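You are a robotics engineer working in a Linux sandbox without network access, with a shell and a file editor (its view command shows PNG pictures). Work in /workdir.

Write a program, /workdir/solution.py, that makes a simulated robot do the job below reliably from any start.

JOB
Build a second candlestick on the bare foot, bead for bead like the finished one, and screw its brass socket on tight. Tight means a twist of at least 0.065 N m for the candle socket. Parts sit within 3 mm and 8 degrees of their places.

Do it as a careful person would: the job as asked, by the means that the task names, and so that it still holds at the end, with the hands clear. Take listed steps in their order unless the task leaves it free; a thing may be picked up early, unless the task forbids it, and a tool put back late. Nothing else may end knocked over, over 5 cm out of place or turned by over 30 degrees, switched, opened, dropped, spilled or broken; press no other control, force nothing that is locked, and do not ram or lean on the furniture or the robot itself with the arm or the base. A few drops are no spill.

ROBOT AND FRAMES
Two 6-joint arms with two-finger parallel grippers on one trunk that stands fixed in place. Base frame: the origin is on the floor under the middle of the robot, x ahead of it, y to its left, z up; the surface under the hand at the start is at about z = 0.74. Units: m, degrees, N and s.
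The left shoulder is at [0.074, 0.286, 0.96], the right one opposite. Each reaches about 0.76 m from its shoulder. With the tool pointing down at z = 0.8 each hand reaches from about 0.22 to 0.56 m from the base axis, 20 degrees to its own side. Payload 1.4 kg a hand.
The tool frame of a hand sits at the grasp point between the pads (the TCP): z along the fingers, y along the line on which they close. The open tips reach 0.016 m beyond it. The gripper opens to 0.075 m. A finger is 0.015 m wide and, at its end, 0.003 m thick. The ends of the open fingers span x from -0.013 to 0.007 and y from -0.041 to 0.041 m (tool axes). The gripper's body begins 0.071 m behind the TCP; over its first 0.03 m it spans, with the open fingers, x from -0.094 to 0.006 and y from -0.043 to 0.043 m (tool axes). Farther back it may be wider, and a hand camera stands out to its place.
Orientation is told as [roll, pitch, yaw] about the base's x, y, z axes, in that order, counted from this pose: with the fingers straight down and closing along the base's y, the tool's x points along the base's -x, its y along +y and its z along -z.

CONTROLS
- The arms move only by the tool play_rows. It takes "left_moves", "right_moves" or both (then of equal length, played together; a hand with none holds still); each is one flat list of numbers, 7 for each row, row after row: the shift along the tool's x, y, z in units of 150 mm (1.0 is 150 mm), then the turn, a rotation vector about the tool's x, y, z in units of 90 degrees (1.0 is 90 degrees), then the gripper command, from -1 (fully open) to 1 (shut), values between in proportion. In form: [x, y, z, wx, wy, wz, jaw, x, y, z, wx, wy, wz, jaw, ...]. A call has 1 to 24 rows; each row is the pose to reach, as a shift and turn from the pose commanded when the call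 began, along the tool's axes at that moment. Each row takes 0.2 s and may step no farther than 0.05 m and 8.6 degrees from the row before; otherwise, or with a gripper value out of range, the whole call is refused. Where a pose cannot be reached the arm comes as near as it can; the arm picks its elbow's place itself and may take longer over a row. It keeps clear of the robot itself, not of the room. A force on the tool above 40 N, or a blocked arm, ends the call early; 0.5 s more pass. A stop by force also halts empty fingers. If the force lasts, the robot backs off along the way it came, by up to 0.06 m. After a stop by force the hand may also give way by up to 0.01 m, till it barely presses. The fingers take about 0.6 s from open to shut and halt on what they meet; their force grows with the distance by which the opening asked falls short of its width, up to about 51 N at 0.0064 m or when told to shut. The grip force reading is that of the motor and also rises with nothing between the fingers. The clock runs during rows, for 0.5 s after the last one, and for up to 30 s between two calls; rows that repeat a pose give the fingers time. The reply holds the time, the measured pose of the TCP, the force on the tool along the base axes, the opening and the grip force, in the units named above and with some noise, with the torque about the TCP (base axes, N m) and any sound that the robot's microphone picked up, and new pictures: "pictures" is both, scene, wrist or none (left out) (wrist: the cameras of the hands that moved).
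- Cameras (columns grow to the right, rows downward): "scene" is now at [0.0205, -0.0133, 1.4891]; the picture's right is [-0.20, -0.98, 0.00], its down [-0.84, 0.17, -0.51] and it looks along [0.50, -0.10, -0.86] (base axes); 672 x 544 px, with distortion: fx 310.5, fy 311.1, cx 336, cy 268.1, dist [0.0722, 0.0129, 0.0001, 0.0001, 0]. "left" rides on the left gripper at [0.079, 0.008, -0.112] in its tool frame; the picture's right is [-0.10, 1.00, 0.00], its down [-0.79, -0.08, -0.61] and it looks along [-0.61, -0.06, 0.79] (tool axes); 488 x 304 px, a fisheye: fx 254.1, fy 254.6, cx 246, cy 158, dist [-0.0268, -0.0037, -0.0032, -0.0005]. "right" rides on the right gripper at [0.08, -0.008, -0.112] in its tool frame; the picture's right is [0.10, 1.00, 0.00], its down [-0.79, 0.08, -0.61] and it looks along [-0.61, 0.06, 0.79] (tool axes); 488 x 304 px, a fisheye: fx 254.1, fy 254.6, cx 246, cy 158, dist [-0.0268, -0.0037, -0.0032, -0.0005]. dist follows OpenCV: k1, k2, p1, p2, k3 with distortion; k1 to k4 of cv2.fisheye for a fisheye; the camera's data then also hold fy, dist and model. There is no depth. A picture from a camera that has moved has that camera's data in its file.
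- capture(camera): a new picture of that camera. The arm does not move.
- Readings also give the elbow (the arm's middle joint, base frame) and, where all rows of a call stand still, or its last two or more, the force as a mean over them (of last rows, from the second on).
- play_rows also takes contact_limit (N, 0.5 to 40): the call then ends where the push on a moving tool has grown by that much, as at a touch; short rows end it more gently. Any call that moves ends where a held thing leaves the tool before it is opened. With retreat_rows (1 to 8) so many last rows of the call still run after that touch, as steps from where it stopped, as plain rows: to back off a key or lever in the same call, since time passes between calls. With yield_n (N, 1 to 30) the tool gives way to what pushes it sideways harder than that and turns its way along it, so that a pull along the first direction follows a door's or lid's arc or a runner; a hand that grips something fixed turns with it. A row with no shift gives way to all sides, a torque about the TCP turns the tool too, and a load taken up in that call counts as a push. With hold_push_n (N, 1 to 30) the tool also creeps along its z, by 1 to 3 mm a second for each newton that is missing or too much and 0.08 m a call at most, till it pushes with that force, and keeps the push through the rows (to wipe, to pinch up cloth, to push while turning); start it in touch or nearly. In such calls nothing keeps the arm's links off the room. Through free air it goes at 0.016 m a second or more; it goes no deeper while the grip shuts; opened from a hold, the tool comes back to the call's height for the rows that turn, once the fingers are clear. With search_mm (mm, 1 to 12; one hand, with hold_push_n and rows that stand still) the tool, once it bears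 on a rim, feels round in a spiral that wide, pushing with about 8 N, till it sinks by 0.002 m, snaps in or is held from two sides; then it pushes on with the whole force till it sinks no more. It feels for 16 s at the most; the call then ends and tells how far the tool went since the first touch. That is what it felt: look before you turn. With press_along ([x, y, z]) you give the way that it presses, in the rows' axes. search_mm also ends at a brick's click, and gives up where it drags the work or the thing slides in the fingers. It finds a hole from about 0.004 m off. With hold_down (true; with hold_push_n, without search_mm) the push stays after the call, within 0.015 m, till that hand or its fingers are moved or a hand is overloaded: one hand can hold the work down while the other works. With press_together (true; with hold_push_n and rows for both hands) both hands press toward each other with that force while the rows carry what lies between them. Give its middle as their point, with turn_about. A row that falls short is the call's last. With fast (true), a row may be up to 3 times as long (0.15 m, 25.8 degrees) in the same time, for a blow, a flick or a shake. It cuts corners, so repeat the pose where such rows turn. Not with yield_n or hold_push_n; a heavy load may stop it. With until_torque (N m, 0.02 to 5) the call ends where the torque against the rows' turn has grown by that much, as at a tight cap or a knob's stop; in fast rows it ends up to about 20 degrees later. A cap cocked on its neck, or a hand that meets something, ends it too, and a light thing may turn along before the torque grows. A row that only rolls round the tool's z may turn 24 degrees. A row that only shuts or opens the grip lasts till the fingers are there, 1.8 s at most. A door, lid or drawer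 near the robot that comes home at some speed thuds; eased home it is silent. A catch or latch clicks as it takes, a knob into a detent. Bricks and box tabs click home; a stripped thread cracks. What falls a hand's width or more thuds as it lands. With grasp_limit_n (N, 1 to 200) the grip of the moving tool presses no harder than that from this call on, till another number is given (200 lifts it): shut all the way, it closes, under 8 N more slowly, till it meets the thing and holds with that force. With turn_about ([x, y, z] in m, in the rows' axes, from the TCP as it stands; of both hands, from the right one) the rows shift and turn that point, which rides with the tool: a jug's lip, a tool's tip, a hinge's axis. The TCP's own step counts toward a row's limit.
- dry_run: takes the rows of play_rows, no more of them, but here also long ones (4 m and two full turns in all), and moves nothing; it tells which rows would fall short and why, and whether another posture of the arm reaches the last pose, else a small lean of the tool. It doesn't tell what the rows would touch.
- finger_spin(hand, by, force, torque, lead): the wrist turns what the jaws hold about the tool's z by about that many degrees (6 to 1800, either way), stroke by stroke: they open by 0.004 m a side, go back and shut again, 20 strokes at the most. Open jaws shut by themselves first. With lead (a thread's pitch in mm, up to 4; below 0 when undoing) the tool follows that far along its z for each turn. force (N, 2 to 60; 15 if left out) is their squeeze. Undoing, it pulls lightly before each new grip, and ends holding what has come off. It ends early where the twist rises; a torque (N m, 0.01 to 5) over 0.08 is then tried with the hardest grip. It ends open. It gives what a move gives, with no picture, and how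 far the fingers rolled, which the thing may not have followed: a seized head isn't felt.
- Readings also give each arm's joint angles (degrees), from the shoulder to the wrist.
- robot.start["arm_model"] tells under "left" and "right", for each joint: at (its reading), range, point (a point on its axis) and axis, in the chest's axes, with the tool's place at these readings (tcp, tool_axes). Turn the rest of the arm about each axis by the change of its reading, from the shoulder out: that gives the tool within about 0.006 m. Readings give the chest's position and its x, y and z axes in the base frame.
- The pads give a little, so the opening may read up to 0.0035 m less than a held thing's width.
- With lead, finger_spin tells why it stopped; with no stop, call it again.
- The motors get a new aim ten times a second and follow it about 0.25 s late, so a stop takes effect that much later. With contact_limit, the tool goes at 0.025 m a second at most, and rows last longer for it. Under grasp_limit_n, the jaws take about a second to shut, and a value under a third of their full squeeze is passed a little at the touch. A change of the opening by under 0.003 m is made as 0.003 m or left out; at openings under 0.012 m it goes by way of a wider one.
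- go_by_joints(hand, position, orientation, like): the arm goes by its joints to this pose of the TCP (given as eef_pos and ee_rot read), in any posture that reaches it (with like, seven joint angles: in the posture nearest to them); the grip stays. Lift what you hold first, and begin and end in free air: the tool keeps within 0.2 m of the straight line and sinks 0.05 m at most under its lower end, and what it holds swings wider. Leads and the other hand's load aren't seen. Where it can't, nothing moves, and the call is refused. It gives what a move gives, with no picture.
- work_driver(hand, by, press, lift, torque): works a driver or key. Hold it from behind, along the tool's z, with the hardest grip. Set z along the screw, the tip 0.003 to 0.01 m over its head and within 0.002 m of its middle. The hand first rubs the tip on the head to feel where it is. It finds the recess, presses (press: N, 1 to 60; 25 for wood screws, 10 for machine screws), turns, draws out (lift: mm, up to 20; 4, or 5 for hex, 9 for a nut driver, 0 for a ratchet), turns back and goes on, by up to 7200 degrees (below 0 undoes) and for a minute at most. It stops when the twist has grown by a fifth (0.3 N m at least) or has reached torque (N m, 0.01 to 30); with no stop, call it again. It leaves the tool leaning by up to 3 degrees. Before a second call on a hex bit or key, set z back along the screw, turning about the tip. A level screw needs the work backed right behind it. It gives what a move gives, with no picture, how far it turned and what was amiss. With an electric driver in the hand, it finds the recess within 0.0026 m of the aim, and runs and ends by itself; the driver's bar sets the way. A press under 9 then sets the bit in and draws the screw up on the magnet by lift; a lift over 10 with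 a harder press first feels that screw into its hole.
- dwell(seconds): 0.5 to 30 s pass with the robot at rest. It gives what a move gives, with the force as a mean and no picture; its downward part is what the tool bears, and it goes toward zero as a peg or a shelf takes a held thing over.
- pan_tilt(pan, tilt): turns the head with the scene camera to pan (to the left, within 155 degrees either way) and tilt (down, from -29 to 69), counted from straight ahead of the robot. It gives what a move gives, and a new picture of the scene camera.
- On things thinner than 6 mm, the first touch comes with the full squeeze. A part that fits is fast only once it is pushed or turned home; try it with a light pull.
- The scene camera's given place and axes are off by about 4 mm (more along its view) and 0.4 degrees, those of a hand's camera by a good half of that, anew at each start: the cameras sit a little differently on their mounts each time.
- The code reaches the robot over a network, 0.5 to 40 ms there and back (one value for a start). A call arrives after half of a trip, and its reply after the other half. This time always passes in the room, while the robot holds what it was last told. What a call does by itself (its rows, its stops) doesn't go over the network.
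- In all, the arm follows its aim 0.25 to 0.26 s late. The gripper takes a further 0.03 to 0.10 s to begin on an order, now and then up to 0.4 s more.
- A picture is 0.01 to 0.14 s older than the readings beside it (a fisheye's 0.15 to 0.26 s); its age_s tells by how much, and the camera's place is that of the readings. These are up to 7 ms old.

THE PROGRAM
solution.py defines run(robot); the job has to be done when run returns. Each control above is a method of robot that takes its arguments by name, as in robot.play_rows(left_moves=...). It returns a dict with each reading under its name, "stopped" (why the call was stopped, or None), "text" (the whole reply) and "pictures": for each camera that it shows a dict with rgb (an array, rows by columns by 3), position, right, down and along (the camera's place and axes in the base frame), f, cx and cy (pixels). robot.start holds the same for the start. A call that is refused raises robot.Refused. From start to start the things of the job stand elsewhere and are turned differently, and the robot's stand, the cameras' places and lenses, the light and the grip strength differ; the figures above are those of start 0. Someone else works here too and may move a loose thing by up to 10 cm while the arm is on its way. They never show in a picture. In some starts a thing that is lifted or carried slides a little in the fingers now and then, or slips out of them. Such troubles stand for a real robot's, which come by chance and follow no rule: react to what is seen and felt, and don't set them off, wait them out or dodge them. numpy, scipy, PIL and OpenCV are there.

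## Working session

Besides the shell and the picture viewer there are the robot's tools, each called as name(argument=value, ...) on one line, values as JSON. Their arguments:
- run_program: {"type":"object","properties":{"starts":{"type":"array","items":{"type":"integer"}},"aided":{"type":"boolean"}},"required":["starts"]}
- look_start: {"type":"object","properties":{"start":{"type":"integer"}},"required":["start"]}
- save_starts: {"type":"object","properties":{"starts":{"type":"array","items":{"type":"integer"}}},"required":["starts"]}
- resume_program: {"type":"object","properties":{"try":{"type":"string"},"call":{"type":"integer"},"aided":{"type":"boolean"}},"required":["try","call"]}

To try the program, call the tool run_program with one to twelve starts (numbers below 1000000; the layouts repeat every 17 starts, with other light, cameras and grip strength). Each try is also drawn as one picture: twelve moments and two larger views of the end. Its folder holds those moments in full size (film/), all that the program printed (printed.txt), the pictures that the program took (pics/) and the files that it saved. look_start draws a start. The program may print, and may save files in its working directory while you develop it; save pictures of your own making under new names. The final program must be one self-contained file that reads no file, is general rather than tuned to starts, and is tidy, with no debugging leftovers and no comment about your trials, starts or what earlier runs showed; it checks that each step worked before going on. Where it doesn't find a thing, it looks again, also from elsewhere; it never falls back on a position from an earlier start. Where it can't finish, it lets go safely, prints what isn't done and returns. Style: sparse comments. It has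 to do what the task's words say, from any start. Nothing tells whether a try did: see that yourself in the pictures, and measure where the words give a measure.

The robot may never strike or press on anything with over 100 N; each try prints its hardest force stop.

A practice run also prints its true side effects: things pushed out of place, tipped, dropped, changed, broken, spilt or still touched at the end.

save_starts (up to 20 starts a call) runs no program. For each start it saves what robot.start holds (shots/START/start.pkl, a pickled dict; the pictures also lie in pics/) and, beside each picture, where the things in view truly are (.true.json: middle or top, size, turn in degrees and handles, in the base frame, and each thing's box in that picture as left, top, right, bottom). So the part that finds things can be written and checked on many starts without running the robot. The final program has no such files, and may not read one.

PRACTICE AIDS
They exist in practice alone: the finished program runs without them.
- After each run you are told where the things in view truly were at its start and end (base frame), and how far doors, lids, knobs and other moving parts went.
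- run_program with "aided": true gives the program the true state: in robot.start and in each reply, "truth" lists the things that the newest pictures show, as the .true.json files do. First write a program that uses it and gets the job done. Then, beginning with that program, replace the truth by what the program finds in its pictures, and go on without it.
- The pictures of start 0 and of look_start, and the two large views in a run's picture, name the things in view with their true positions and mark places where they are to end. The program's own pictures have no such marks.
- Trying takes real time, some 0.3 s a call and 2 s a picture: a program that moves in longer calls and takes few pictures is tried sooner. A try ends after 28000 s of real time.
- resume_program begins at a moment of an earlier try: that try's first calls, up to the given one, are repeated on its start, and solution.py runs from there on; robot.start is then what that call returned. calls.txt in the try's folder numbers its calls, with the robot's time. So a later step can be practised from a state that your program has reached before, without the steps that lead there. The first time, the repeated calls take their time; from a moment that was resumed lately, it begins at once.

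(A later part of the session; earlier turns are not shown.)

```bash
cd /workdir && cat src/job.py src/rec.py scratch/e14.py
```

```text
# shifts (m, along the tool's x and y) with which to try a part on the rod's tip
FEELERS = np.array([(0, 0, 0), (0, 0, 0), (2, 0, 0), (-2, 0, 0), (0, 2, 0), (0, -2, 0), (3.5, 0, 0), (-3.5, 0, 0)]) / 1000
# the twist (N m) beyond that of free turning at which the socket is left; it is tight from 0.065 on
FIRM_TWIST = 0.17
SCREWING_GRIP = Body('socket', [-0.003, 0, 0.013], [0, 0, -1])


class Job(Handling):
    """The steps of building the candlestick."""

    def __init__(self, robot):
        super().__init__(robot)
        self.wanted, self.built, self.twists = None, 0, [0.07] * 3
        self.unchecked = self.tight = self.done = False

    def read_model(self):
        bench = self.bench
        bench.model, views = self.examine_stand(bench.model, (20, 30))
        kinds, clearness = read_beads(bench.model, views)
        note('model', kinds, clearness)
        if clearness < 0.45:
            raise Trouble('the beads of the finished candlestick are not clear to see')
        self.wanted = kinds + ['socket']

    def foot_is_ready(self):
        return self.bench.foot.examined and self.bench.foot.tilt() < 2 and self.screwing_arms()

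    def ready_foot(self):
        """Examines the bare foot and moves it if it leans or stands where no hand can screw on it."""
        self.bench.foot = self.examine_stand(self.bench.foot, (30, 50))[0]
        if not self.foot_is_ready():
            self.set_down(self.take(self.bench.foot))

    def sight_foot(self, view):
        bench, foot = self.bench, self.bench.foot
        others = bench.things + bench.threaded() + self.loads()
        if len(sightings(foot, view, 2, others)[0]) < 12:
            return
        seen = refit(foot, view, others, 0.001)
        note('rod', (seen.p - foot.p) * 1000, seen.score, versus(seen))
        if seen.score < 0.4:
            foot.examined = False
            raise Trouble('the foot is not where it was seen')
        foot.p = seen.p

    def sight_rod(self, arm):
        """Measures the part in the hand and the rod in one picture; gives the way from the part's bore to the rod's tip."""
        view = arm.look()
        self.check_hold(arm, view)
        self.sight_foot(view)
        return self.bench.foot.at(TIP) - arm.carried().at(-arm.held.shape.half)

    def dip(self, arm, feeler):
        """Lines the part up over the tip and lowers it by the shoulder alone; tells whether the rod went in."""
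        for _ in range(4):
            miss = self.sight_rod(arm) + feeler
            note('miss', miss * 1000, truly(arm))
            if norm(miss[:2]) < 0.001:
                break
            arm.nudge(arm.held.at(-arm.held.shape.half), miss, np.eye(3)[:2])
        above, self.bench.stack, self.unchecked = arm.q, self.wanted[:self.built + 1], True
        arm.follow([above, above + [0, (miss[2] - 0.011) / arm.kin.jacobian(above)[2, 1], 0, 0, 0, 0]], 0.003, free=False)
        miss = self.sight_rod(arm)
        note('dipped', miss * 1000, truly(arm))
        entered = miss[2] > (0.002 if arm.held.kind == 'socket' else 0.005) and norm(miss[:2]) < 0.004
        if not entered:
            arm.follow([arm.q, above], 0.003, free=False)
        return entered

    def find_rod(self, arm, R):
        """Brings the held part's bore on to the rod's tip."""
        foot, held = self.bench.foot, arm.held
        height = next((height for height in (0.055, 0.042) if arm.kin.solve(*over_rod(foot, held, R, height))[1] > 2), 0.03)
        self.travel(arm, arm.kin.solve(*over_rod(foot, held, R, height))[0], speed=0.02)
        self.sight_rod(arm)
        try:
            for feeler in FEELERS:
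                arm.glide(*over_rod(foot, arm.held, R, 0.005))
                if self.dip(arm, R @ feeler * [1, 1, 0]):
                    return
                if abs(lean_of(arm.held) - lean_of(held)) > 10:
                    break
            raise Trouble('the %s part does not go on the rod' % held.kind)
        except Trouble:
            self.leave_rod(arm, held)
            raise

    def leave_rod(self, arm, held):
        """Rises along the rod; fingers that are to hold nothing open first."""
        if not arm.held:
            arm.release(grip_width(held.kind) + 0.014)
        arm.glide(*over_rod(self.bench.foot, held, arm.kin.pose(arm.q)[1], 0.03), speed=0.015)
        if not arm.held:
            arm.grip(JAW_SPAN)

    def thread(self, arm, R):
        depth = rod_depth(self.bench, arm.held)
        self.find_rod(arm, R)
        held = arm.held
        try:
            arm.glide(*over_rod(self.bench.foot, held, R, -depth), 0.008, free=False)
            note('lowered', truly(arm))
        finally:
            arm.forget_load()
            self.leave_rod(arm, held)

    def turn_hand(self, arm, held, first, last, height):
        """Turns the upright hand about the rod, with the socket's underside that high over the tip."""
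        way = [arm.kin.solve(*over_rod(self.bench.foot, held, tool_axes(yaw), height))[0]
               for yaw in np.linspace(first, last, 2 + int(abs(last - first) / 5))]
        return arm.follow([arm.q] + way[1:], free=False)

    def stroke(self, arm, held, high, low):
        """Turns the socket clockwise under a light push, till the wrist's range ends or the twist has clearly grown."""
        arm.grip(0.0, 7, grasp_limit_n=35)
        if not 0.022 < arm.width < 0.031:
            raise Trouble('the fingers missed the socket')
        arm.burden, yaws = -0.4, np.linspace(high, low, 1 + round((high - low) / 20))
        for first, last in zip(yaws, yaws[1:]):
            self.twists.append(self.turn_hand(arm, held, first, last, -0.005)[arm.side + '_torque'][2])
            self.tight = self.twists[-1] - np.median(self.twists) > FIRM_TWIST
            if self.tight:
                break
        note('stroke', np.array(self.twists[1 - len(yaws):]), arm.width, (self.bench.foot.at(TIP) - held.moved(*arm.kin.pose(arm.q)).at(-0.019)) * 1000, screwed())

    def screw_on(self, arm):
        """Sets the socket on the rod, if the hand holds it, and screws it down in strokes."""
        foot = self.bench.foot
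        low, high = stroke_range(arm, foot)
        note('range', arm.side, low, high)
        if arm.held:
            self.find_rod(arm, tool_axes(high))
        else:
            arm.grip(0.045)
            self.travel(arm, arm.kin.solve(*over_rod(foot, SCREWING_GRIP, tool_axes(high), 0.03))[0], speed=0.02)
            self.sight_foot(arm.look())
            arm.glide(*over_rod(foot, SCREWING_GRIP, tool_axes(high), -0.004))
        self.unchecked = True
        try:
            for _ in range(int(3300 / (high - low))):
                self.stroke(arm, arm.held or SCREWING_GRIP, high, low)
                if self.tight:
                    return
                arm.release(0.04)
                self.turn_hand(arm, SCREWING_GRIP, low, high, -0.004)
            raise Trouble('the socket does not come tight')
        finally:
            arm.forget_load()
            self.leave_rod(arm, SCREWING_GRIP)

    def check_stack(self):
        """Looks whether the part last brought to the rod is on it, and whether a tight socket is down on the beads."""
        bench, views = self.bench, []
        for dip in (22, 32, 26):
            views.append(self.look_at(bench.foot, 0.22, dip, views))
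            self.sight_foot(views[-1])
            note('shown', np.array(beads_shown(bench.foot, views[-1:], bench.stack)))
            if beads_shown(bench.foot, views[-1:], bench.stack)[-1] > 0.35:
                break
        else:
            self.built, self.unchecked, self.tight = len(bench.stack) - 1, False, False
            raise Trouble('the %s part is not on the rod' % bench.stack.pop())
        self.detours *= self.built == len(bench.stack)
        self.built, self.unchecked = len(bench.stack), False
        if self.tight:
            gap = socket_gap(bench.foot, bench.threaded()[-1], views)
            note('gap', gap * 1000, screwed())
            self.done = self.tight = gap < 0.003
            if not self.done:
                raise Trouble('the socket is not down on the beads')

    def add_part(self, kind):
        parts = self.search(kind)
        arm = self.take(self.examine(parts[self.detours // 4 % len(parts)]))
        direct = self.can_put_on(arm, arm.held)
        if not direct:
            self.set_down(arm)
        elif kind == 'socket':
            self.screw_on(arm)
        else:
            self.thread(arm, direct[1])

    def step(self):
        """Does whatever has to come next, by what the cameras show now."""
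        if self.doubt:
            return self.get_bearings()
        bench, loaded = self.bench, [arm for arm in self.arms if arm.held]
        if not loaded or loaded[0].held.kind != 'foot':
            self.survey()
        if loaded:
            self.check_hold(loaded[0], loaded[0].look())
            self.set_down(loaded[0])
        elif self.wanted is None:
            self.read_model()
        elif not self.foot_is_ready():
            self.ready_foot()
        elif self.unchecked:
            self.check_stack()
        else:
            if len(bench.stack) < len(self.wanted):
                self.add_part(self.wanted[len(bench.stack)])
            else:
                self.screw_on(min(self.screwing_arms(), key=lambda arm: arm.kin.distance(bench.foot.p)))
            if self.unchecked:
                self.check_stack()

    def attempt(self, action, *arguments):
        try:
            action(*arguments)
        except Exception as trouble:
            note('TROUBLE', trouble, '' if isinstance(trouble, Trouble) else traceback.format_exc())
            self.detours += 1

    def work(self):
        for _ in range(100):
            if self.done or self.detours > 14:
                break
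            self.attempt(self.step)
        for arm in self.arms:
            if arm.held:
                self.attempt(self.set_down, arm)
            self.attempt(self.park, arm)
        if self.done:
            print('The candlestick is built and its socket is tight.')
        elif self.wanted is None:
            print('Not done: the finished candlestick could not be read, so nothing was built.')
        else:
            missing = self.wanted[self.built:]
            print('Not done: the socket is not tight%s.' % (', and still to go on are ' + ', '.join(missing) if missing else ''))


def run(robot):
    Job(robot).work()


import pickle, time, traceback
def plain(x, memo):
    if id(x) in memo: return memo[id(x)]
    if isinstance(x, Rec) or isinstance(x, np.random.Generator): return None
    if isinstance(x, (list, tuple)): return type(x)(plain(y, memo) for y in x)
    if isinstance(x, Shape): return None
    if isinstance(x, (Job, Arm, Body, Bench, Desk, View, Kinematics)):
        memo[id(x)] = d = {'__class': type(x).__name__}
        d.update({k: plain(v, memo) for k, v in vars(x).items() if k not in ('light', 'rgb', 'masks', 'free', 'reply')})
        return d
    return np.array(x) if isinstance(x, np.ndarray) else x
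def snap(what):
    if hasattr(note, 'job'): note.snaps.append((len(note.robot.log), what, plain(note.job, {})))
def note(*a):
    r = note.robot
    if a[0] not in ('miss', 'stroke', 'at grip', 'closed', 'homing'): snap(a[0])
    t = next((x[2]['time'] for x in r.log[::-1] if 'time' in x[2]), 0)
    print('[%d %.0fs]' % (len(r.log), t), *[round(float(x), 4) if isinstance(x, float) else x.round(1 if np.abs(x).max() > 1 else 3) if isinstance(x, np.ndarray) and x.size else x for x in a], file=note.out, flush=True)
def tag(name, **data):
    note.robot.log[-1] = note.robot.log[-1][:3] + (name,)
    note.robot.log.append(('data', data, {}, name))
KIND={'blue r':'blue','brass ':'spacer','red bi':'red','white ':'white','green ':'green','orange':'orange','candle ':'socket','purple':'purple','black ':'black','candles':'foot'}
def truth_near(kind, p):
    for x in note.robot.log[::-1][:3]:
        T = [t for t in x[2].get('truth') or [] if KIND.get(t['name'][:7], KIND.get(t['name'][:6])) == kind and norm(p - t['centre']) < .06]
        if T: return min(T, key=lambda t: norm(p - t['centre']))
def versus(body):
    t = truth_near(body.kind, body.p)
    return 'vs %s t%d' % (((body.p - t['centre']) * 1000).round(1), t['tilt']) if t else ''
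def truly(arm):
    b = arm.carried(); t, f = truth_near(b.kind, b.p), truth_near('foot', note.job.bench.foot.p)
    return 'true %s t%d/%d' % ((np.array(f['centre']) + [0, 0, TIP + b.shape.half] - t['centre']) * 1000, t['tilt'], f['tilt']) if t and f else ''
def screwed():
    for x in note.robot.log[::-1][:3]:
        S = {t['name'][:7]: t for t in x[2].get('truth') or []}; s, f = S.get('candle '), S.get('candles')
        if s and f: return 'dz %.0f yaw %d t%d foot %s %d' % ((s['centre'][2] - f['centre'][2]) * 1000, (s['yaw'] - f['yaw']) % 360, s['tilt'], f['centre'][:2], f['yaw'])
    return ''
class Rec:
    def __init__(self, robot):
        self._r, self.start, self.Refused, self.log = robot, robot.start, robot.Refused, [('start', {}, robot.start, '')]
        self.tag = ''
    def __getattr__(self, name):
        f = getattr(self._r, name)
        def call(**kw):
            r = f(**kw)
            self.log.append((name, dict(kw), r, self.tag))
            return r
        return call
    def save(self):
        pickle.dump(self.log, open('log.pkl', 'wb'))

def run(robot):
    np.set_printoptions(precision=4, suppress=True, linewidth=170)
    r = note.robot = Rec(robot); note.out = open('notes.txt', 'w'); note.snaps = []
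    try:
        experiment(r)
    except Exception:
        note(traceback.format_exc()); print(traceback.format_exc()[-300:])
    finally:
        r.save(); pickle.dump(note.snaps, open('snaps.pkl', 'wb'))



def experiment(robot):
    note.job = Job(robot)
    note.job.work()
```

```bash
cd /workdir && cat src/bench.py src/model.py src/calib.py
```

```text
BOSS, TIP = -0.062, 0.084


class Bench:
    """What is known to stand and lie on the work top."""

    def __init__(self, view):
        self.things, self.stack = [], []
        self.foot, self.model, self.desk = None, None, Desk(view)
        self.update(view)

    def top(self):
        return BOSS + sum(2 * SHAPES[kind].half for kind in self.stack)

    def threaded(self):
        tops = BOSS + np.cumsum([2 * SHAPES[kind].half for kind in self.stack])
        return [Body(kind, self.foot.at(top - SHAPES[kind].half), self.foot.axis) for kind, top in zip(self.stack, tops)]

    def stands(self):
        return [self.foot, self.model, Body('stack', self.model.p, self.model.axis)] + self.threaded()

    def is_level(self, body):
        """Whether it lies wholly on the board or wholly off it."""
        return abs(self.desk.past_board(body.p)) > body.shape.radius + 0.004

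    def update(self, view, loads=()):
        """Takes in a picture of the scene camera; what has stayed in place keeps its known pose."""
        places = stands(view, self.desk)
        if len(places) < 2:
            raise Trouble('the two feet are not both in sight')
        known = [self.model, self.foot]
        if self.foot:
            places = min(places, places[::-1], key=lambda ps: sum(norm(p - body.p) for p, body in zip(ps, known)))
        self.model, self.foot = (body if body and norm((body.at(-0.079) - p)[:2]) < 0.009 else Body('foot', p + 0.077 * UP)
                                 for body, p in zip(known, places))
        behind = paint(view, self.stands(), 0.012) | ~view.free
        old, self.things = self.things, []
        for kind, p, _, _ in loose_things(view, [*self.stands(), *loads], 0.004, self.desk):
            same = [body for body in old if body.kind == kind and norm((body.p - p)[:2]) < body.shape.radius * 0.9]
            self.things.append(same[0] if same else Body(kind, p))
            old = [body for body in old if body not in same]
        for body in old:
            column, row = np.clip(view.project(body.p).astype(int), 0, np.array(behind.shape[::-1]) - 1)
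            self.things += [body] if behind[row, column] else []

    def add_from(self, view, loads=(), sought=None):
        """Takes in things that only a hand's camera shows; of the kind that is sought a glimpse will do."""
        for kind, p, _, whole in loose_things(view, [*self.stands(), *self.things, *loads], 0.012, self.desk):
            self.things += [Body(kind, p)] if (whole or kind == sought) and norm(p - view.p) < 0.4 else []

    def posts(self, low, tall, skip=()):
        """Cylinders round the things, with a margin for the low ones and one for the tall ones."""
        posts = [(*body.p[:2], body.p[2] + body.shape.below(-body.axis),
                  body.shape.radius if body.examined and body.tilt() < 5 else body.shape.size, low)
                 for body in self.things if body not in skip]
        for stand in (self.foot, self.model):
            if stand in skip:
                continue
            slope = norm(stand.axis[:2]) if stand.examined else 0.2 * (not self.is_level(stand))
            posts += [(*stand.at(h)[:2], stand.at(h)[2] + r * slope, r, low) for r, h in ((0.048, -0.078), (0.03, -0.071))]
            if stand is self.model:
                parts = [(0.113, 0.021)]
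            else:
                parts = [(self.top(), 0.021 if 'socket' in self.stack else 0.017)] + [(h, 0.003) for h in (-0.04, 0.0, 0.04, TIP)]
            posts += [(*stand.at(h)[:2], stand.at(h)[2], r + slope * (0.04 if stand.examined else h + TIP), tall) for h, r in parts]
        return posts

    def others(self, body):
        return [other for other in self.things + self.stands() if norm(other.p - body.p) > 1e-6]

    def rest(self, body, views, others):
        """Refines a pose by what the body lies on."""
        for level in (TABLE, BOARD):
            if abs(body.lowest() - level) < 0.0045:
                if body.tilt() < (3 if body.kind == 'foot' else 8) and self.is_level(body):
                    body.axis, body.sway = UP.copy(), 0.001
                fit(body, views, (2.5, 1.5), [(UP, level + body.shape.below(body.axis), 0.00015)], others)
        body.examined = True
        return body

    def free_room(self, spots, skip):
        """How far each spot is from the nearest thing; tall things count as wider."""
        return np.min([norm(spots[:, :2] - [x, y]) - size - 0.05 * (top > BOARD + 0.1) for x, y, top, size, _ in self.posts(0, 0, skip)], 0)

    def free_spots(self, radius, clear, skip):
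        """Level places on the work top where a thing of that radius keeps clear of all else."""
        grid = np.stack(np.meshgrid(np.arange(0.2, 0.56, 0.01), np.arange(-0.46, 0.47, 0.01)), -1).reshape(-1, 2)
        past = self.desk.past_board(grid)
        free = (np.abs(past) > radius + 0.012) & (past < 0.17) & (depth_inside(self.desk.top, grid) > radius + 0.01)
        free &= (grid[:, 0] > 0.19 + radius) & (self.free_room(grid, skip) > radius + clear)
        return np.column_stack([grid, self.desk.level(grid)])[free]

    def over_ground(self, points, leaning=None):
        """Height over the table and the board, which lies wholly behind the lower face of a disc that leans on it."""
        z = points[..., 2]
        gap = np.minimum(z - TABLE, np.hypot(np.maximum(self.desk.past_board(points) - 0.003, 0), np.maximum(z - BOARD, 0)))
        if leaning:
            axis = leaning.axis * np.sign(leaning.axis[2])
            gap = np.maximum(gap, np.minimum(z - leaning.lowest(), (points - leaning.p) @ axis + leaning.shape.half))
        return gap


def find_stand(rough, views, desk, others, bare):
    """The pose of a foot in close views; near the board's edge it may lean on it."""
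    base = rough.at(-0.079)
    past, trials = desk.past_board(base), []
    outward = unit([desk.past_board(base + step) - past for step in np.eye(3) * 0.001])
    for tilt in (0, 0.19) if bare and abs(past) < 0.06 else (0,):
        axis = unit(UP + tilt * outward)
        trial = Body('foot', base + 0.079 * axis, axis, 0.006, 0.1 if bare else 0.02)
        screens = others if bare else others + [Body('stack', trial.p)]
        trials.append(fit(trial, views, (10, 6, 4, 2.5, 1.5), others=screens))
    return max(trials, key=lambda trial: trial.score)


def colours_along(stand, views):
    """For each colour, its share of the left, middle and right of a stand's front, millimetre by millimetre from the boss up."""
    heights = BOSS + 0.001 * (np.arange(190) + 0.5)
    hits, seen = dict.fromkeys(COLOURS, 0), 1e-6
    for view in views:
        front = unit(across(view.p - stand.p, stand.axis))
        spots = 0.011 * front + np.outer([-0.005, 0, 0.005], np.cross(front, stand.axis))
        pixels = view.project(stand.at(heights[:, None])[:, None] + spots)
        columns, rows = np.moveaxis(np.clip(pixels.round().astype(int), 0, np.array(view.rgb.shape[1::-1]) - 1), -1, 0)
        _, sat, value = np.moveaxis(cv2.cvtColor(view.light, cv2.COLOR_RGB2HSV), -1, 0)
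        masks = dict(colour_masks(view), white=(sat < 0.25) & (value > 0.22), black=(sat < 0.45) & (value < 0.2))
        free = view.free[rows, columns]
        seen = seen + free
        for name in COLOURS:
            hits[name] = hits[name] + (masks[name][rows, columns] & free)
    return {name: hit / seen for name, hit in hits.items()}


def beads_shown(stand, views, kinds):
    """How well each of these beads shows in its place on a stand."""
    shares = colours_along(stand, views)
    tops = np.cumsum([round(2000 * SHAPES[kind].half) for kind in kinds])
    return [shares[SHAPES[kind].colour][bottom:top].mean(0).min() for kind, bottom, top in zip(kinds, [0, *tops], tops)]


def read_beads(stand, views):
    """The beads on a finished candlestick from the foot up, and how well the least clear of them shows."""
    share = {name: shares.mean(1) for name, shares in colours_along(stand, views).items()}
    best = {0: (0.0, [], 1.0)}
    for top in range(145):
        if top in best:
            total, kinds, least = best[top]
            for kind in BEADS:
                shape = SHAPES[kind]
                length = round(2000 * shape.half)
                run = share[shape.colour][top:top + length]
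                longer = (total + run.sum() - 0.3 * length, kinds + [kind], min(least, run.mean()))
                best[top + length] = max(longer, best.get(top + length, longer))
    ends = [(total + share['brass'][top:top + 30].sum() - 0.5 * share['brass'][top + 44:].sum(), kinds, least)
            for top, (total, kinds, least) in best.items() if 128 <= top <= 143]
    return max(ends)[1:]


def socket_gap(foot, seated, views):
    """How far the socket stands above its seat."""
    ties = [(way, way @ seated.p, 0.0005) for way in frame_of(foot.axis)]
    trials = [fit(Body('socket', seated.at(gap), foot.axis, 0.003, 0.01), views, (4, 2.5, 1.5), ties) for gap in (0, 0.003, 0.006)]
    return (max(trials, key=lambda trial: trial.score).p - seated.p) @ foot.axis


# usual size and spread of the errors of the joint readings (degrees), the arm's root and the camera's mount (mm, degrees)
ARM_USUAL = np.array([0, 0.3, -0.1, 0, 0, 0, 0, 0, -1.8, 0, -1.05, 0, 0, 0, 0, 0, 0, 0])
ARM_DOUBT = np.array([0.6, 0.5, 0.6, 2.6, 2.2, 2.2, 12, 5, 3, 0.4, 0.4, 0.2, 1.6, 1.3, 2.4, 0.25, 0.2, 0.2])


def in_sight(arm, pixels, gap, margin):
    flat = pixels.reshape(-1, 2)
    free = arm.lens.shows(flat, margin)
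    for hull in arm.hulls(gap):
        free &= depth_inside(hull, flat) < -margin
    return free.reshape(pixels.shape[:-1])


def telling_poses(arm, marks, room, count):
    """Poses from which the marks tell the most about the arm's errors, in a short order."""
    rng = np.random.default_rng(1)
    poses = []
    while len(poses) < 800:
        mark = marks[rng.integers(len(marks))]
        R = tool_axes(arm.kin.bearing(mark) + rng.uniform(-85, 85), rng.uniform(-25, 40), rng.uniform(-25, 25))
        ray = R @ arm.eye_axes @ unit([rng.uniform(-0.5, 0.5), rng.uniform(-0.5, 0), 1])
        q, margin = arm.kin.solve(mark - ray * rng.uniform(0.19, 0.36) - R @ arm.eye, R)
        poses += [q] if margin > 8 else []
    poses = np.array(poses)
    poses = poses[room(poses) > 0.025]
    errors, pixels = arm.errors, arm.pixels(poses, marks[None])
    worth = in_sight(arm, pixels, JAW_SPAN, 25) & (norm(marks - arm.camera(poses)[0][:, None]) < 0.45)
    slopes = []
    for step in np.diag(ARM_DOUBT) / 100:
        arm.set_errors(errors + step)
        slopes.append(100 * (arm.pixels(poses, marks[None]) - pixels) * worth[..., None])
    arm.set_errors(errors)
    slopes = np.stack(slopes, -1).reshape(len(poses), -1, 18)
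    gains, known, chosen = slopes.transpose(0, 2, 1) @ slopes, np.eye(18), []
    for _ in range(min(count, len(poses))):
        chosen.append(int(np.argmax(np.linalg.slogdet(known + gains)[1])))
        known = known + gains[chosen[-1]]
        gains[chosen[-1]] = 0
    order = [arm.q]
    while chosen:
        nearest = min(chosen, key=lambda i: norm((poses[i] - order[-1]) * JOINT_LEVER))
        chosen.remove(nearest)
        order.append(poses[nearest])
    return order[1:]


FINGERTIPS = np.array([(0.0052, -0.0397, 0.0155), (0.0052, 0.0397, 0.0155)])


def find_fingertips(arm, views):
    """Pixels of the two open fingertips, from pictures with changing backgrounds."""
    shades = np.array([view.light.max(2) / np.median(view.light.max(2)[:120]) for view in views])
    grey = np.sort(np.minimum(shades, 1), 0)[-2].astype(np.float32)
    steps, found = np.arange(-24, 24, 0.2, dtype=np.float32), []
    for guess in np.float32(arm.lens.lens((FINGERTIPS - arm.mount[0]) @ arm.mount[1])):
        patch = cv2.remap(grey, *np.meshgrid(guess[0] + steps, guess[1] + steps), cv2.INTER_CUBIC)
        dark = patch < (np.percentile(patch[-30:], 10) + np.median(patch[:70])) / 2
        labels = cv2.connectedComponents(dark.astype(np.uint8))[1]
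        rows, columns = np.nonzero(labels == np.bincount(labels[-10:][dark[-10:]]).argmax())
        end = rows[12]
        found.append(guess + [steps[columns[rows < end + 14]].mean(), steps[end]])
    return np.array(found)


class Calibration:
    """Fits the arms' errors, the scene camera's place and the places of marks to the directions in which these were seen."""

    def __init__(self, arms, scene):
        self.arms, self.scene, self.given = arms, scene, (scene.p, scene.R)
        self.doubt = np.concatenate([ARM_DOUBT, ARM_DOUBT, [5, 5, 6, 0.4, 0.4, 0.4]])
        self.x = np.zeros(len(self.doubt))
        self.middles = [arm.plain.solve(np.array([0.4, 0.5 * arm.plain.root[1], 0.87]), tool_axes(0))[0] for arm in arms]

    def apply(self, x):
        x = x * self.doubt
        for arm, errors in zip(self.arms, x[:36].reshape(2, 18)):
            arm.set_errors(ARM_USUAL + errors)
        self.scene.p, self.scene.R = self.given[0] + x[36:39] / 1000, self.given[1] @ rot(np.radians(x[39:]))

    def solve(self, marks, sights, sharpness, scales):
        """marks are (place, height, how far that may be off); sights are (view, mark's index, direction in the camera's axes)."""
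        places, heights, gives = (np.array(column) for column in zip(*marks))
        groups = []
        for arm in self.arms + [None]:
            own = [sight for sight in sights if getattr(sight[0], 'arm', None) is arm]
            if own:
                groups.append((arm, np.array([view.q for view, _, _ in own]) if arm else None,
                               np.array([i for _, i, _ in own]), unit([way for _, _, way in own])))

        def misses(x):
            self.apply(x[:42])
            points, parts = places + 0.03 * x[42:].reshape(-1, 3), []
            for arm, q, index, ways in groups:
                p, R = arm.camera(q) if arm else (self.scene.p, self.scene.R)
                parts.append((unit(((points[index] - p)[:, None] @ R)[:, 0]) - ways)[:, :2].ravel() / (sharpness if arm else 0.003))
            for arm, q in zip(self.arms, self.middles):
                parts.append((arm.lens.lens((FINGERTIPS - arm.eye) @ arm.eye_axes) - arm.tips).ravel() / 0.35)
                parts.append((arm.kin.pose(q)[0] - arm.plain.pose(q)[0]) / [0.0025, 0.005, 0.002])
            return np.concatenate(parts + [(points[:, 2] - heights) / gives])

        x = np.concatenate([self.x, np.zeros(places.size)])
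        for scale in scales:
            miss, step = misses(x), np.zeros(len(x))
            slopes = np.stack([(misses(x + change) - miss) / 1e-3 for change in np.eye(len(x)) * 1e-3], 1)
            for _ in range(3):
                weight = 1 / (1 + ((miss + slopes @ step) / scale) ** 2)
                step = -np.linalg.solve(slopes.T * weight @ slopes + np.eye(len(x)), slopes.T @ (weight * miss) + x)
            x = x + step
        self.x, self.miss = x[:42], float(np.percentile(np.abs(misses(x)), 70))
        return places + 0.03 * x[42:].reshape(-1, 3)

    def learn(self, views):
        """First by patches of colour, then by the outlines of the beads."""
        bench = Bench(self.scene)
        found = [thing for thing in loose_things(self.scene, bench.stands(), 0.004, bench.desk) if thing[0] != 'socket']
        if len(found) < 4:
            raise Trouble('too few beads are in sight')
        beads = [Body(kind, p) for kind, p, _, _ in found]
        first = [(self.scene, i, way) for i, (_, _, way, _) in enumerate(found)]
        for grow, near, scales in ((0.015, 0.045, (100, 20, 8, 4)), (0.004, 0.012, (8, 4, 2.5, 2))):
            sights = []
            for view in views:
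                for kind, p, way, whole in loose_things(view.arm.place(view), bench.stands(), grow, bench.desk):
                    misses = [norm(bead.p - p) if bead.kind == kind else 1 for bead in beads]
                    sights += [(view, int(np.argmin(misses)), way)] if whole and min(misses) < near else []
            marks = [(bead.p, bench.desk.level(bead.p) + bead.shape.half, 0.001 if bench.is_level(bead) else 0.004) for bead in beads]
            for bead, p in zip(beads, self.solve(marks, first + sights, 0.002, scales)):
                bead.p = p
            bench = Bench(self.scene)
        marks, outlined = [], []
        for i, bead in enumerate(beads):
            own = sorted((view.arm.place(view) for view, k, _ in sights if k == i), key=lambda view: -norm(view.p - bead.p))
            others = bench.stands() + [other for other in beads if other is not bead]
            bead = own and find_pose(bead, own[-3:], others) or bead
            upright = bead.score > 0.5 and bead.tilt() < 12 and bench.is_level(bead)
            marks.append((bead.p, bench.desk.level(bead.p) + bead.shape.half, 0.0003 if upright else 0.005))
            for view in own:
                seen = fit(Body(bead.kind, bead.p, UP if upright else bead.axis, 0.003, 0.02), [view], (3, 2, 1.5), others=others)
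                outlined += [(view, i, (seen.p - view.p) @ view.R)] if seen.score > 0.55 else []
        self.solve(marks, first + outlined, 0.0013, (4, 2.5, 2))
        self.count = [sum(view.arm is arm for view, _, _ in outlined) for arm in self.arms]
```

```bash
cd /workdir && cat src/camera.py src/shapes.py src/fit.py
```

```text
class View:
    """One picture with its lens and its place (axes: right, down, along) in some frame."""

    def __init__(self, picture, gains=1.0):
        self.rgb = np.asarray(picture['rgb'])
        self.focal = np.array([picture['f'], picture.get('fy', picture['f'])], float)
        self.centre = np.array([picture['cx'], picture['cy']], float)
        self.dist = np.array(picture['dist'], float)
        self.fisheye = picture['model'] == 'fisheye'
        self.p = np.array(picture['position'], float)
        axes = np.array([picture['right'], picture['down'], picture['along']], float).T
        self.R = Rotation.from_matrix(axes).as_matrix()
        self.covered, self.dull = [], False
        self.balance(gains)

    def balance(self, gains):
        self.light = (self.rgb * gains / 255).astype(np.float32)

    def shows(self, pixels, margin):
        height, width = self.rgb.shape[:2]
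        inside = ((pixels > margin) & (pixels < np.array([width, height]) - 1 - margin)).all(-1)
        return inside & (norm(pixels - self.centre) < (262 if self.fisheye else 500) - margin)

    def _bent(self, t):
        k, t2 = self.dist, t * t
        if self.fisheye:
            return t * (1 + t2 * (k[0] + t2 * (k[1] + t2 * (k[2] + t2 * k[3]))))
        return t * (1 + t2 * (k[0] + t2 * (k[1] + t2 * k[4])))

    def lens(self, c):
        """Pixels of points given in the camera's own axes."""
        r = np.maximum(np.hypot(c[..., 0], c[..., 1]), 1e-12)
        t = np.minimum(np.arctan2(r, c[..., 2]), 1.4) if self.fisheye else r / np.maximum(c[..., 2], 1e-3)
        return c[..., :2] * (self._bent(t) / r)[..., None] * self.focal + self.centre

    def project(self, points):
        return self.lens((np.asarray(points, float) - self.p) @ self.R)

    def rays(self, pixels):
        d = (np.asarray(pixels, float) - self.centre) / self.focal
        r = np.maximum(np.hypot(d[..., 0], d[..., 1]), 1e-12)
        table = np.linspace(0, 1.4 if self.fisheye else 1.8, 600)
        t = np.interp(r, self._bent(table), table)
        t = t if self.fisheye else np.arctan(t)
        return np.concatenate([d * (np.sin(t) / r)[..., None], np.cos(t)[..., None]], -1) @ self.R.T

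    def on_level(self, pixels, z):
        d = self.rays(pixels)
        return self.p + d * ((z - self.p[2]) / np.minimum(d[..., 2], -1e-3))[..., None]


CIRCLE = np.array([(math.cos(t), math.sin(t)) for t in np.radians(np.arange(0, 360, 5))])


def mirrored(half):
    return [(r, -h) for r, h in half[::-1]] + half


def ball_profile(radius, half_height):
    return mirrored([(math.sqrt(radius ** 2 - h ** 2), h) for h in np.linspace(0.5, half_height, 9)])


class Shape:
    """A turned part: convex pieces as (radius, height) in mm about its middle, and dark openings in its ends."""

    def __init__(self, colour, pieces, openings=()):
        self.colour = colour
        self.pieces = [np.array(piece, float) / 1000 for piece in pieces]
        self.openings = [(r / 1000, h / 1000) for r, h in openings]
        self.profile = np.vstack(self.pieces)
        self.radius, self.half = self.profile[:, 0].max(), self.profile[:, 1].max()
        self.size = float(norm(self.profile).max())
        sole = self.profile[self.profile[:, 1] < self.profile[:, 1].min() + 1e-4, 0].max()
        self.topple = math.degrees(math.atan2(sole, self.half))

    def below(self, axis):
        """How far the lowest point lies under the middle."""
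        return float((self.profile[:, 0] * math.hypot(*axis[:2]) - self.profile[:, 1] * axis[2]).max())


def bead(colour, profile, sunk=1.0):
    return Shape(colour, [profile], [(3.4, profile[-1][1] - sunk), (3.4, sunk - profile[-1][1])])


SHAPES = {
    'blue': bead('blue', ball_profile(16.5, 14)),
    'purple': bead('purple', ball_profile(16.5, 14)),
    'orange': bead('orange', ball_profile(13, 11)),
    'red': bead('red', mirrored([(15, 1.5), (8.2, 12)])),
    'green': bead('green', mirrored([(11 - 3.5 * (h / 14) ** 2, h) for h in np.linspace(1, 14, 6)])),
    'black': bead('black', mirrored([(11 - 3.5 * (h / 14) ** 2, h) for h in np.linspace(1, 14, 6)])),
    'white': bead('white', mirrored([(16, 4.8), (14.8, 6)])),
    'spacer': bead('brass', mirrored([(13, 4.2), (11.7, 5.5)])),
    'socket': Shape('brass', [[(8.5, -19), (8.5, -9.2)], [(8.5, -9.2), (21, -8.2), (21, -6.7)], [(13.2, -6.7), (13.2, 18)],
                              [(13.2, 18), (14.5, 18.3), (14.5, 19)]], [(11, 19)]),
    'foot': Shape('brass', [[(40, -84), (48, -81), (48, -78), (30, -72), (11, -65.5)],
                            [(10.5, -66), (10.5, -62)], [(2.5, -62), (2.5, 83), (1.7, 84)]]),
    'stack': Shape('brass', [[(17, -62), (17, 74)], [(21, 84), (21, 113)]]),
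}
BEADS = [kind for kind in SHAPES if kind not in ('socket', 'foot', 'stack')]

# hue, hue tolerance, least saturation, and a mix of red, green and blue in which the colour stands out
COLOURS = {
    'red': (-1, 11, 0.45, (1, -0.8, -0.3)),
    'orange': (19, 8, 0.5, (1, -0.4, -0.7)),
    'brass': (41, 14, 0.47, (0.6, 0.4, -1.1)),
    'green': (130, 45, 0.24, (-0.7, 1, -0.35)),
    'blue': (227, 16, 0.44, (-0.2, -0.9, 1)),
    'purple': (275, 28, 0.3, (0.45, -1, 0.55)),
    'white': (None, None, None, (0.8, 0.2, -0.3)),
    'black': (None, None, None, (-0.3, -0.3, -0.3)),
}


class Body:
    """A shape at a place; give and sway are how far (m, rad) a fit is expected to move it."""

    def __init__(self, kind, p, axis=UP, give=0.01, sway=0.5):
        self.kind, self.shape = kind, SHAPES[kind]
        self.p, self.axis = np.array(p, float), unit(axis)
        self.give, self.sway, self.score = give, sway, 0.0
        self.examined = False

    def moved(self, p, R):
        """The same body seen from a frame in which its present frame lies at p, R."""
        return Body(self.kind, p + R @ self.p, R @ self.axis, self.give, self.sway)

    def tilt(self):
        tilt = angle(self.axis, UP)
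        return tilt if self.kind in ('socket', 'foot') else min(tilt, 180 - tilt)

    def lowest(self):
        return self.p[2] - self.shape.below(self.axis)

    def at(self, height):
        return self.p + height * self.axis

    def ring(self, radius, height):
        return self.at(height) + radius * CIRCLE @ np.array(frame_of(self.axis))

    def pieces(self):
        ring = CIRCLE @ np.array(frame_of(self.axis))
        return [(self.p + piece[:, 1, None, None] * self.axis + piece[:, 0, None, None] * ring).reshape(-1, 3)
                for piece in self.shape.pieces]

    def outline(self, view):
        """Points on the visible edges, their outward normals in the picture, and which of them rim an opening."""
        sight = unit(self.p - view.p)
        flat = np.array(frame_of(sight)).T
        pixel = 1 / view.focal[0]

        def plane(points):
            d = points - view.p
            return d @ flat / np.maximum(d @ sight, 0.01)[:, None]

        def trace(points, least):
            points = points[cv2.convexHull(plane(points).astype(np.float32), returnPoints=False)[:, 0]]
            points = np.vstack([points, points[:1]])
            run = np.concatenate([[0], np.cumsum(norm(np.diff(plane(points), axis=0)))])
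            stops = np.linspace(0, run[-1], int(np.clip(run[-1] / pixel / 2, least, 150)), endpoint=False)
            on, ahead, behind = (np.stack([np.interp((stops + shift) % run[-1], run, c) for c in points.T], 1)
                                 for shift in (0, 0.4 * pixel, -0.4 * pixel))
            normals = unit(view.project(ahead) - view.project(behind)) @ [[0, 1], [-1, 0]]
            out = on + unit(np.cross(ahead - behind, on - view.p)) * 1e-4
            out = np.where((((plane(out) - plane(on)) * (plane(on) - plane(points).mean(0))).sum(1) > 0)[:, None],
                           out, 2 * on - out)
            normals *= np.sign(((view.project(out) - view.project(on)) * normals).sum(1))[:, None]
            return on, normals, plane(points)

        traced = [trace(piece, 16) for piece in self.pieces()]
        points, normals, rims = [], [], []
        for i, (on, normal, _) in enumerate(traced):
            keep = np.ones(len(on), bool)
            for j, (_, _, hull) in enumerate(traced):
                if i != j:
                    keep &= depth_inside(hull, plane(on)) < -pixel
            points.append(on[keep]), normals.append(normal[keep]), rims.append(np.zeros(keep.sum(), bool))
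        for radius, height in [] if view.dull else self.shape.openings:
            if unit(view.p - self.at(height)) @ self.axis * np.sign(height) > 0.3:
                on, normal, _ = trace(self.ring(radius, height), 16)
                points.append(on), normals.append(normal), rims.append(np.ones(len(on), bool))
        return np.vstack(points), np.vstack(normals), np.concatenate(rims)


def depth_inside(polygon, points):
    """How far each point lies inside a closed convex polygon; negative outside."""
    sides = np.diff(polygon, axis=0)
    long = norm(sides) > 1e-9
    normals = unit(sides[long]) @ [[0, 1], [-1, 0]]
    normals *= np.sign(((polygon.mean(0) - polygon[:-1][long]) * normals).sum(1))[:, None]
    return (points @ normals.T - (polygon[:-1][long] * normals).sum(1)).min(1)


def hull_of(pixels):
    hull = cv2.convexHull(np.asarray(pixels, np.float32))[:, 0].astype(float)
    return np.vstack([hull, hull[:1]])

EDGE_BIAS = 0.45


def find_edges(view, pixels, normals, mix, reach):
    """How far out along each normal the colour mix falls off most steeply, and how steeply."""
    steps = np.arange(-reach - 2.5, reach + 2.6, 0.5)
    grid = pixels[:, None] + steps[:, None] * normals[:, None]
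    colours = 0
    for side in (-0.8, 0.0, 0.8):
        at = (grid + side * normals[:, None, ::-1] * [1, -1]).astype(np.float32)
        colours = colours + cv2.remap(view.light, at[..., 0], at[..., 1], cv2.INTER_CUBIC, borderMode=cv2.BORDER_REPLICATE) / 3
    level = (colours * mix[:, None]).sum(-1)
    taps = np.arange(-2, 2.1, 0.5)
    fall = np.lib.stride_tricks.sliding_window_view(level, 9, 1) @ (-taps * np.exp(-taps ** 2 / 1.1) / 3.3)
    steps, rows = steps[4:-4], np.arange(len(pixels))
    peak = 1 + np.argmax((fall * np.exp(-0.5 * (steps / (1.2 * reach)) ** 2))[:, 1:-1], 1)
    a, b, c = (fall[rows, peak + k] for k in (-1, 0, 1))
    shift = np.clip(0.25 * (c - a) / np.maximum(2 * b - a - c, 1e-9), -0.5, 0.5)
    return steps[peak] + shift, np.maximum(b, 0) * (b > 0.97 * np.maximum(a, c))


def sightings(body, view, reach, others=()):
    """Outline points of a body with their picture normals, the misses to the edges found, and their strengths."""
    points, normals, rims = body.outline(view)
    pixels = view.project(points)
    keep = view.shows(pixels, 3)
    for hull in view.covered:
        keep &= depth_inside(hull, pixels) < -1.5
    for other in others:
        sight = other.p - view.p
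        if sight @ view.R[:, 2] > 0.04:
            behind = norm(points - view.p) > norm(sight) - other.shape.half * abs(unit(sight) @ other.axis)
            keep &= ~behind | (depth_inside(hull_of(view.project(np.vstack(other.pieces()))), pixels) < -1.5)
    points, normals, rims, pixels = points[keep], normals[keep], rims[keep], pixels[keep]
    if not len(points):
        return points, normals, np.zeros(0), np.zeros(0), rims
    mix = np.array(COLOURS[body.shape.colour][3])
    misses, strengths = find_edges(view, pixels, normals, np.where(rims[:, None], -0.5 * mix - 0.15, mix), reach)
    return points, normals, misses + np.where(rims, 0, EDGE_BIAS), strengths, rims


def fit(body, views, reaches=(5, 3, 2, 1.5), ties=(), others=()):
    """Moves a body till its outline lies on the edges in the views.

    Each tie (direction, value, give) says how far along that direction its middle is known to lie.
    """
    start, upright = body.p.copy(), body.axis.copy()
    for reach in reaches:
        tilts, rows, wanted, trust = np.array(frame_of(body.axis)), [], [], []
        for view in views:
            points, normals, misses, strengths, rims = sightings(body, view, reach, others)
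            if len(points) < 5:
                continue
            moves = [np.broadcast_to(e, points.shape) for e in np.eye(3)] + [np.cross(t, points - body.p) for t in tilts]
            pixels = view.project(points)
            slopes = [((view.project(points + 1e-5 * m) - pixels) * normals).sum(1) / 1e-5 for m in moves]
            rows.append(np.stack(slopes + [~rims, rims], 1))
            wanted.append(misses)
            trust.append(np.minimum(strengths / (0.5 * np.percentile(strengths, 70) + 0.004), 1) ** 2)
        if not rows:
            body.score = 0.0
            return body
        rows, wanted, trust = np.vstack(rows), np.concatenate(wanted), np.concatenate(trust)
        stiff = 1 / np.array([body.give] * 3 + [body.sway] * 2 + [0.25 if body.shape.colour == 'brass' else 0.15, 0.4])
        prior = np.vstack([np.diag(stiff)] + [np.append(way, np.zeros(4)) / give for way, _, give in ties])
        pull = np.concatenate([stiff * np.concatenate([start - body.p, tilts @ np.cross(body.axis, upright), [0, 0]]),
                               [(value - way @ body.p) / give for way, value, give in ties]])
        step = np.zeros(7)
        for scale in np.array([1.0, 0.6, 0.4, 0.3]) * reach:
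            weight = trust / (1 + ((wanted - rows @ step) / scale) ** 2) ** 2 / 0.8 ** 2
            step = np.linalg.solve(rows.T * weight @ rows + prior.T @ prior, rows.T @ (weight * wanted) + prior.T @ pull)
        body.p, body.axis = body.p + step[:3], rot(step[3:5] @ tilts) @ body.axis
        body.score = float(np.mean(trust * np.exp(-0.5 * ((wanted - rows @ step) / 0.6) ** 2)))
    return body


def refit(body, view, others, sway):
    """Finds a body again in one view, close to its known pose or, if that fits clearly better, a little farther off."""
    near, far = (fit(Body(body.kind, body.p, body.axis, give, sway), [view], reaches, [(UP, body.p[2], lift)], others)
                 for give, lift, reaches in ((0.0018, 0.0003, (5, 3, 2, 1.5)), (0.006, 0.002, (12, 8, 5, 2.5, 1.5))))
    return far if far.score > near.score + 0.15 else near
```

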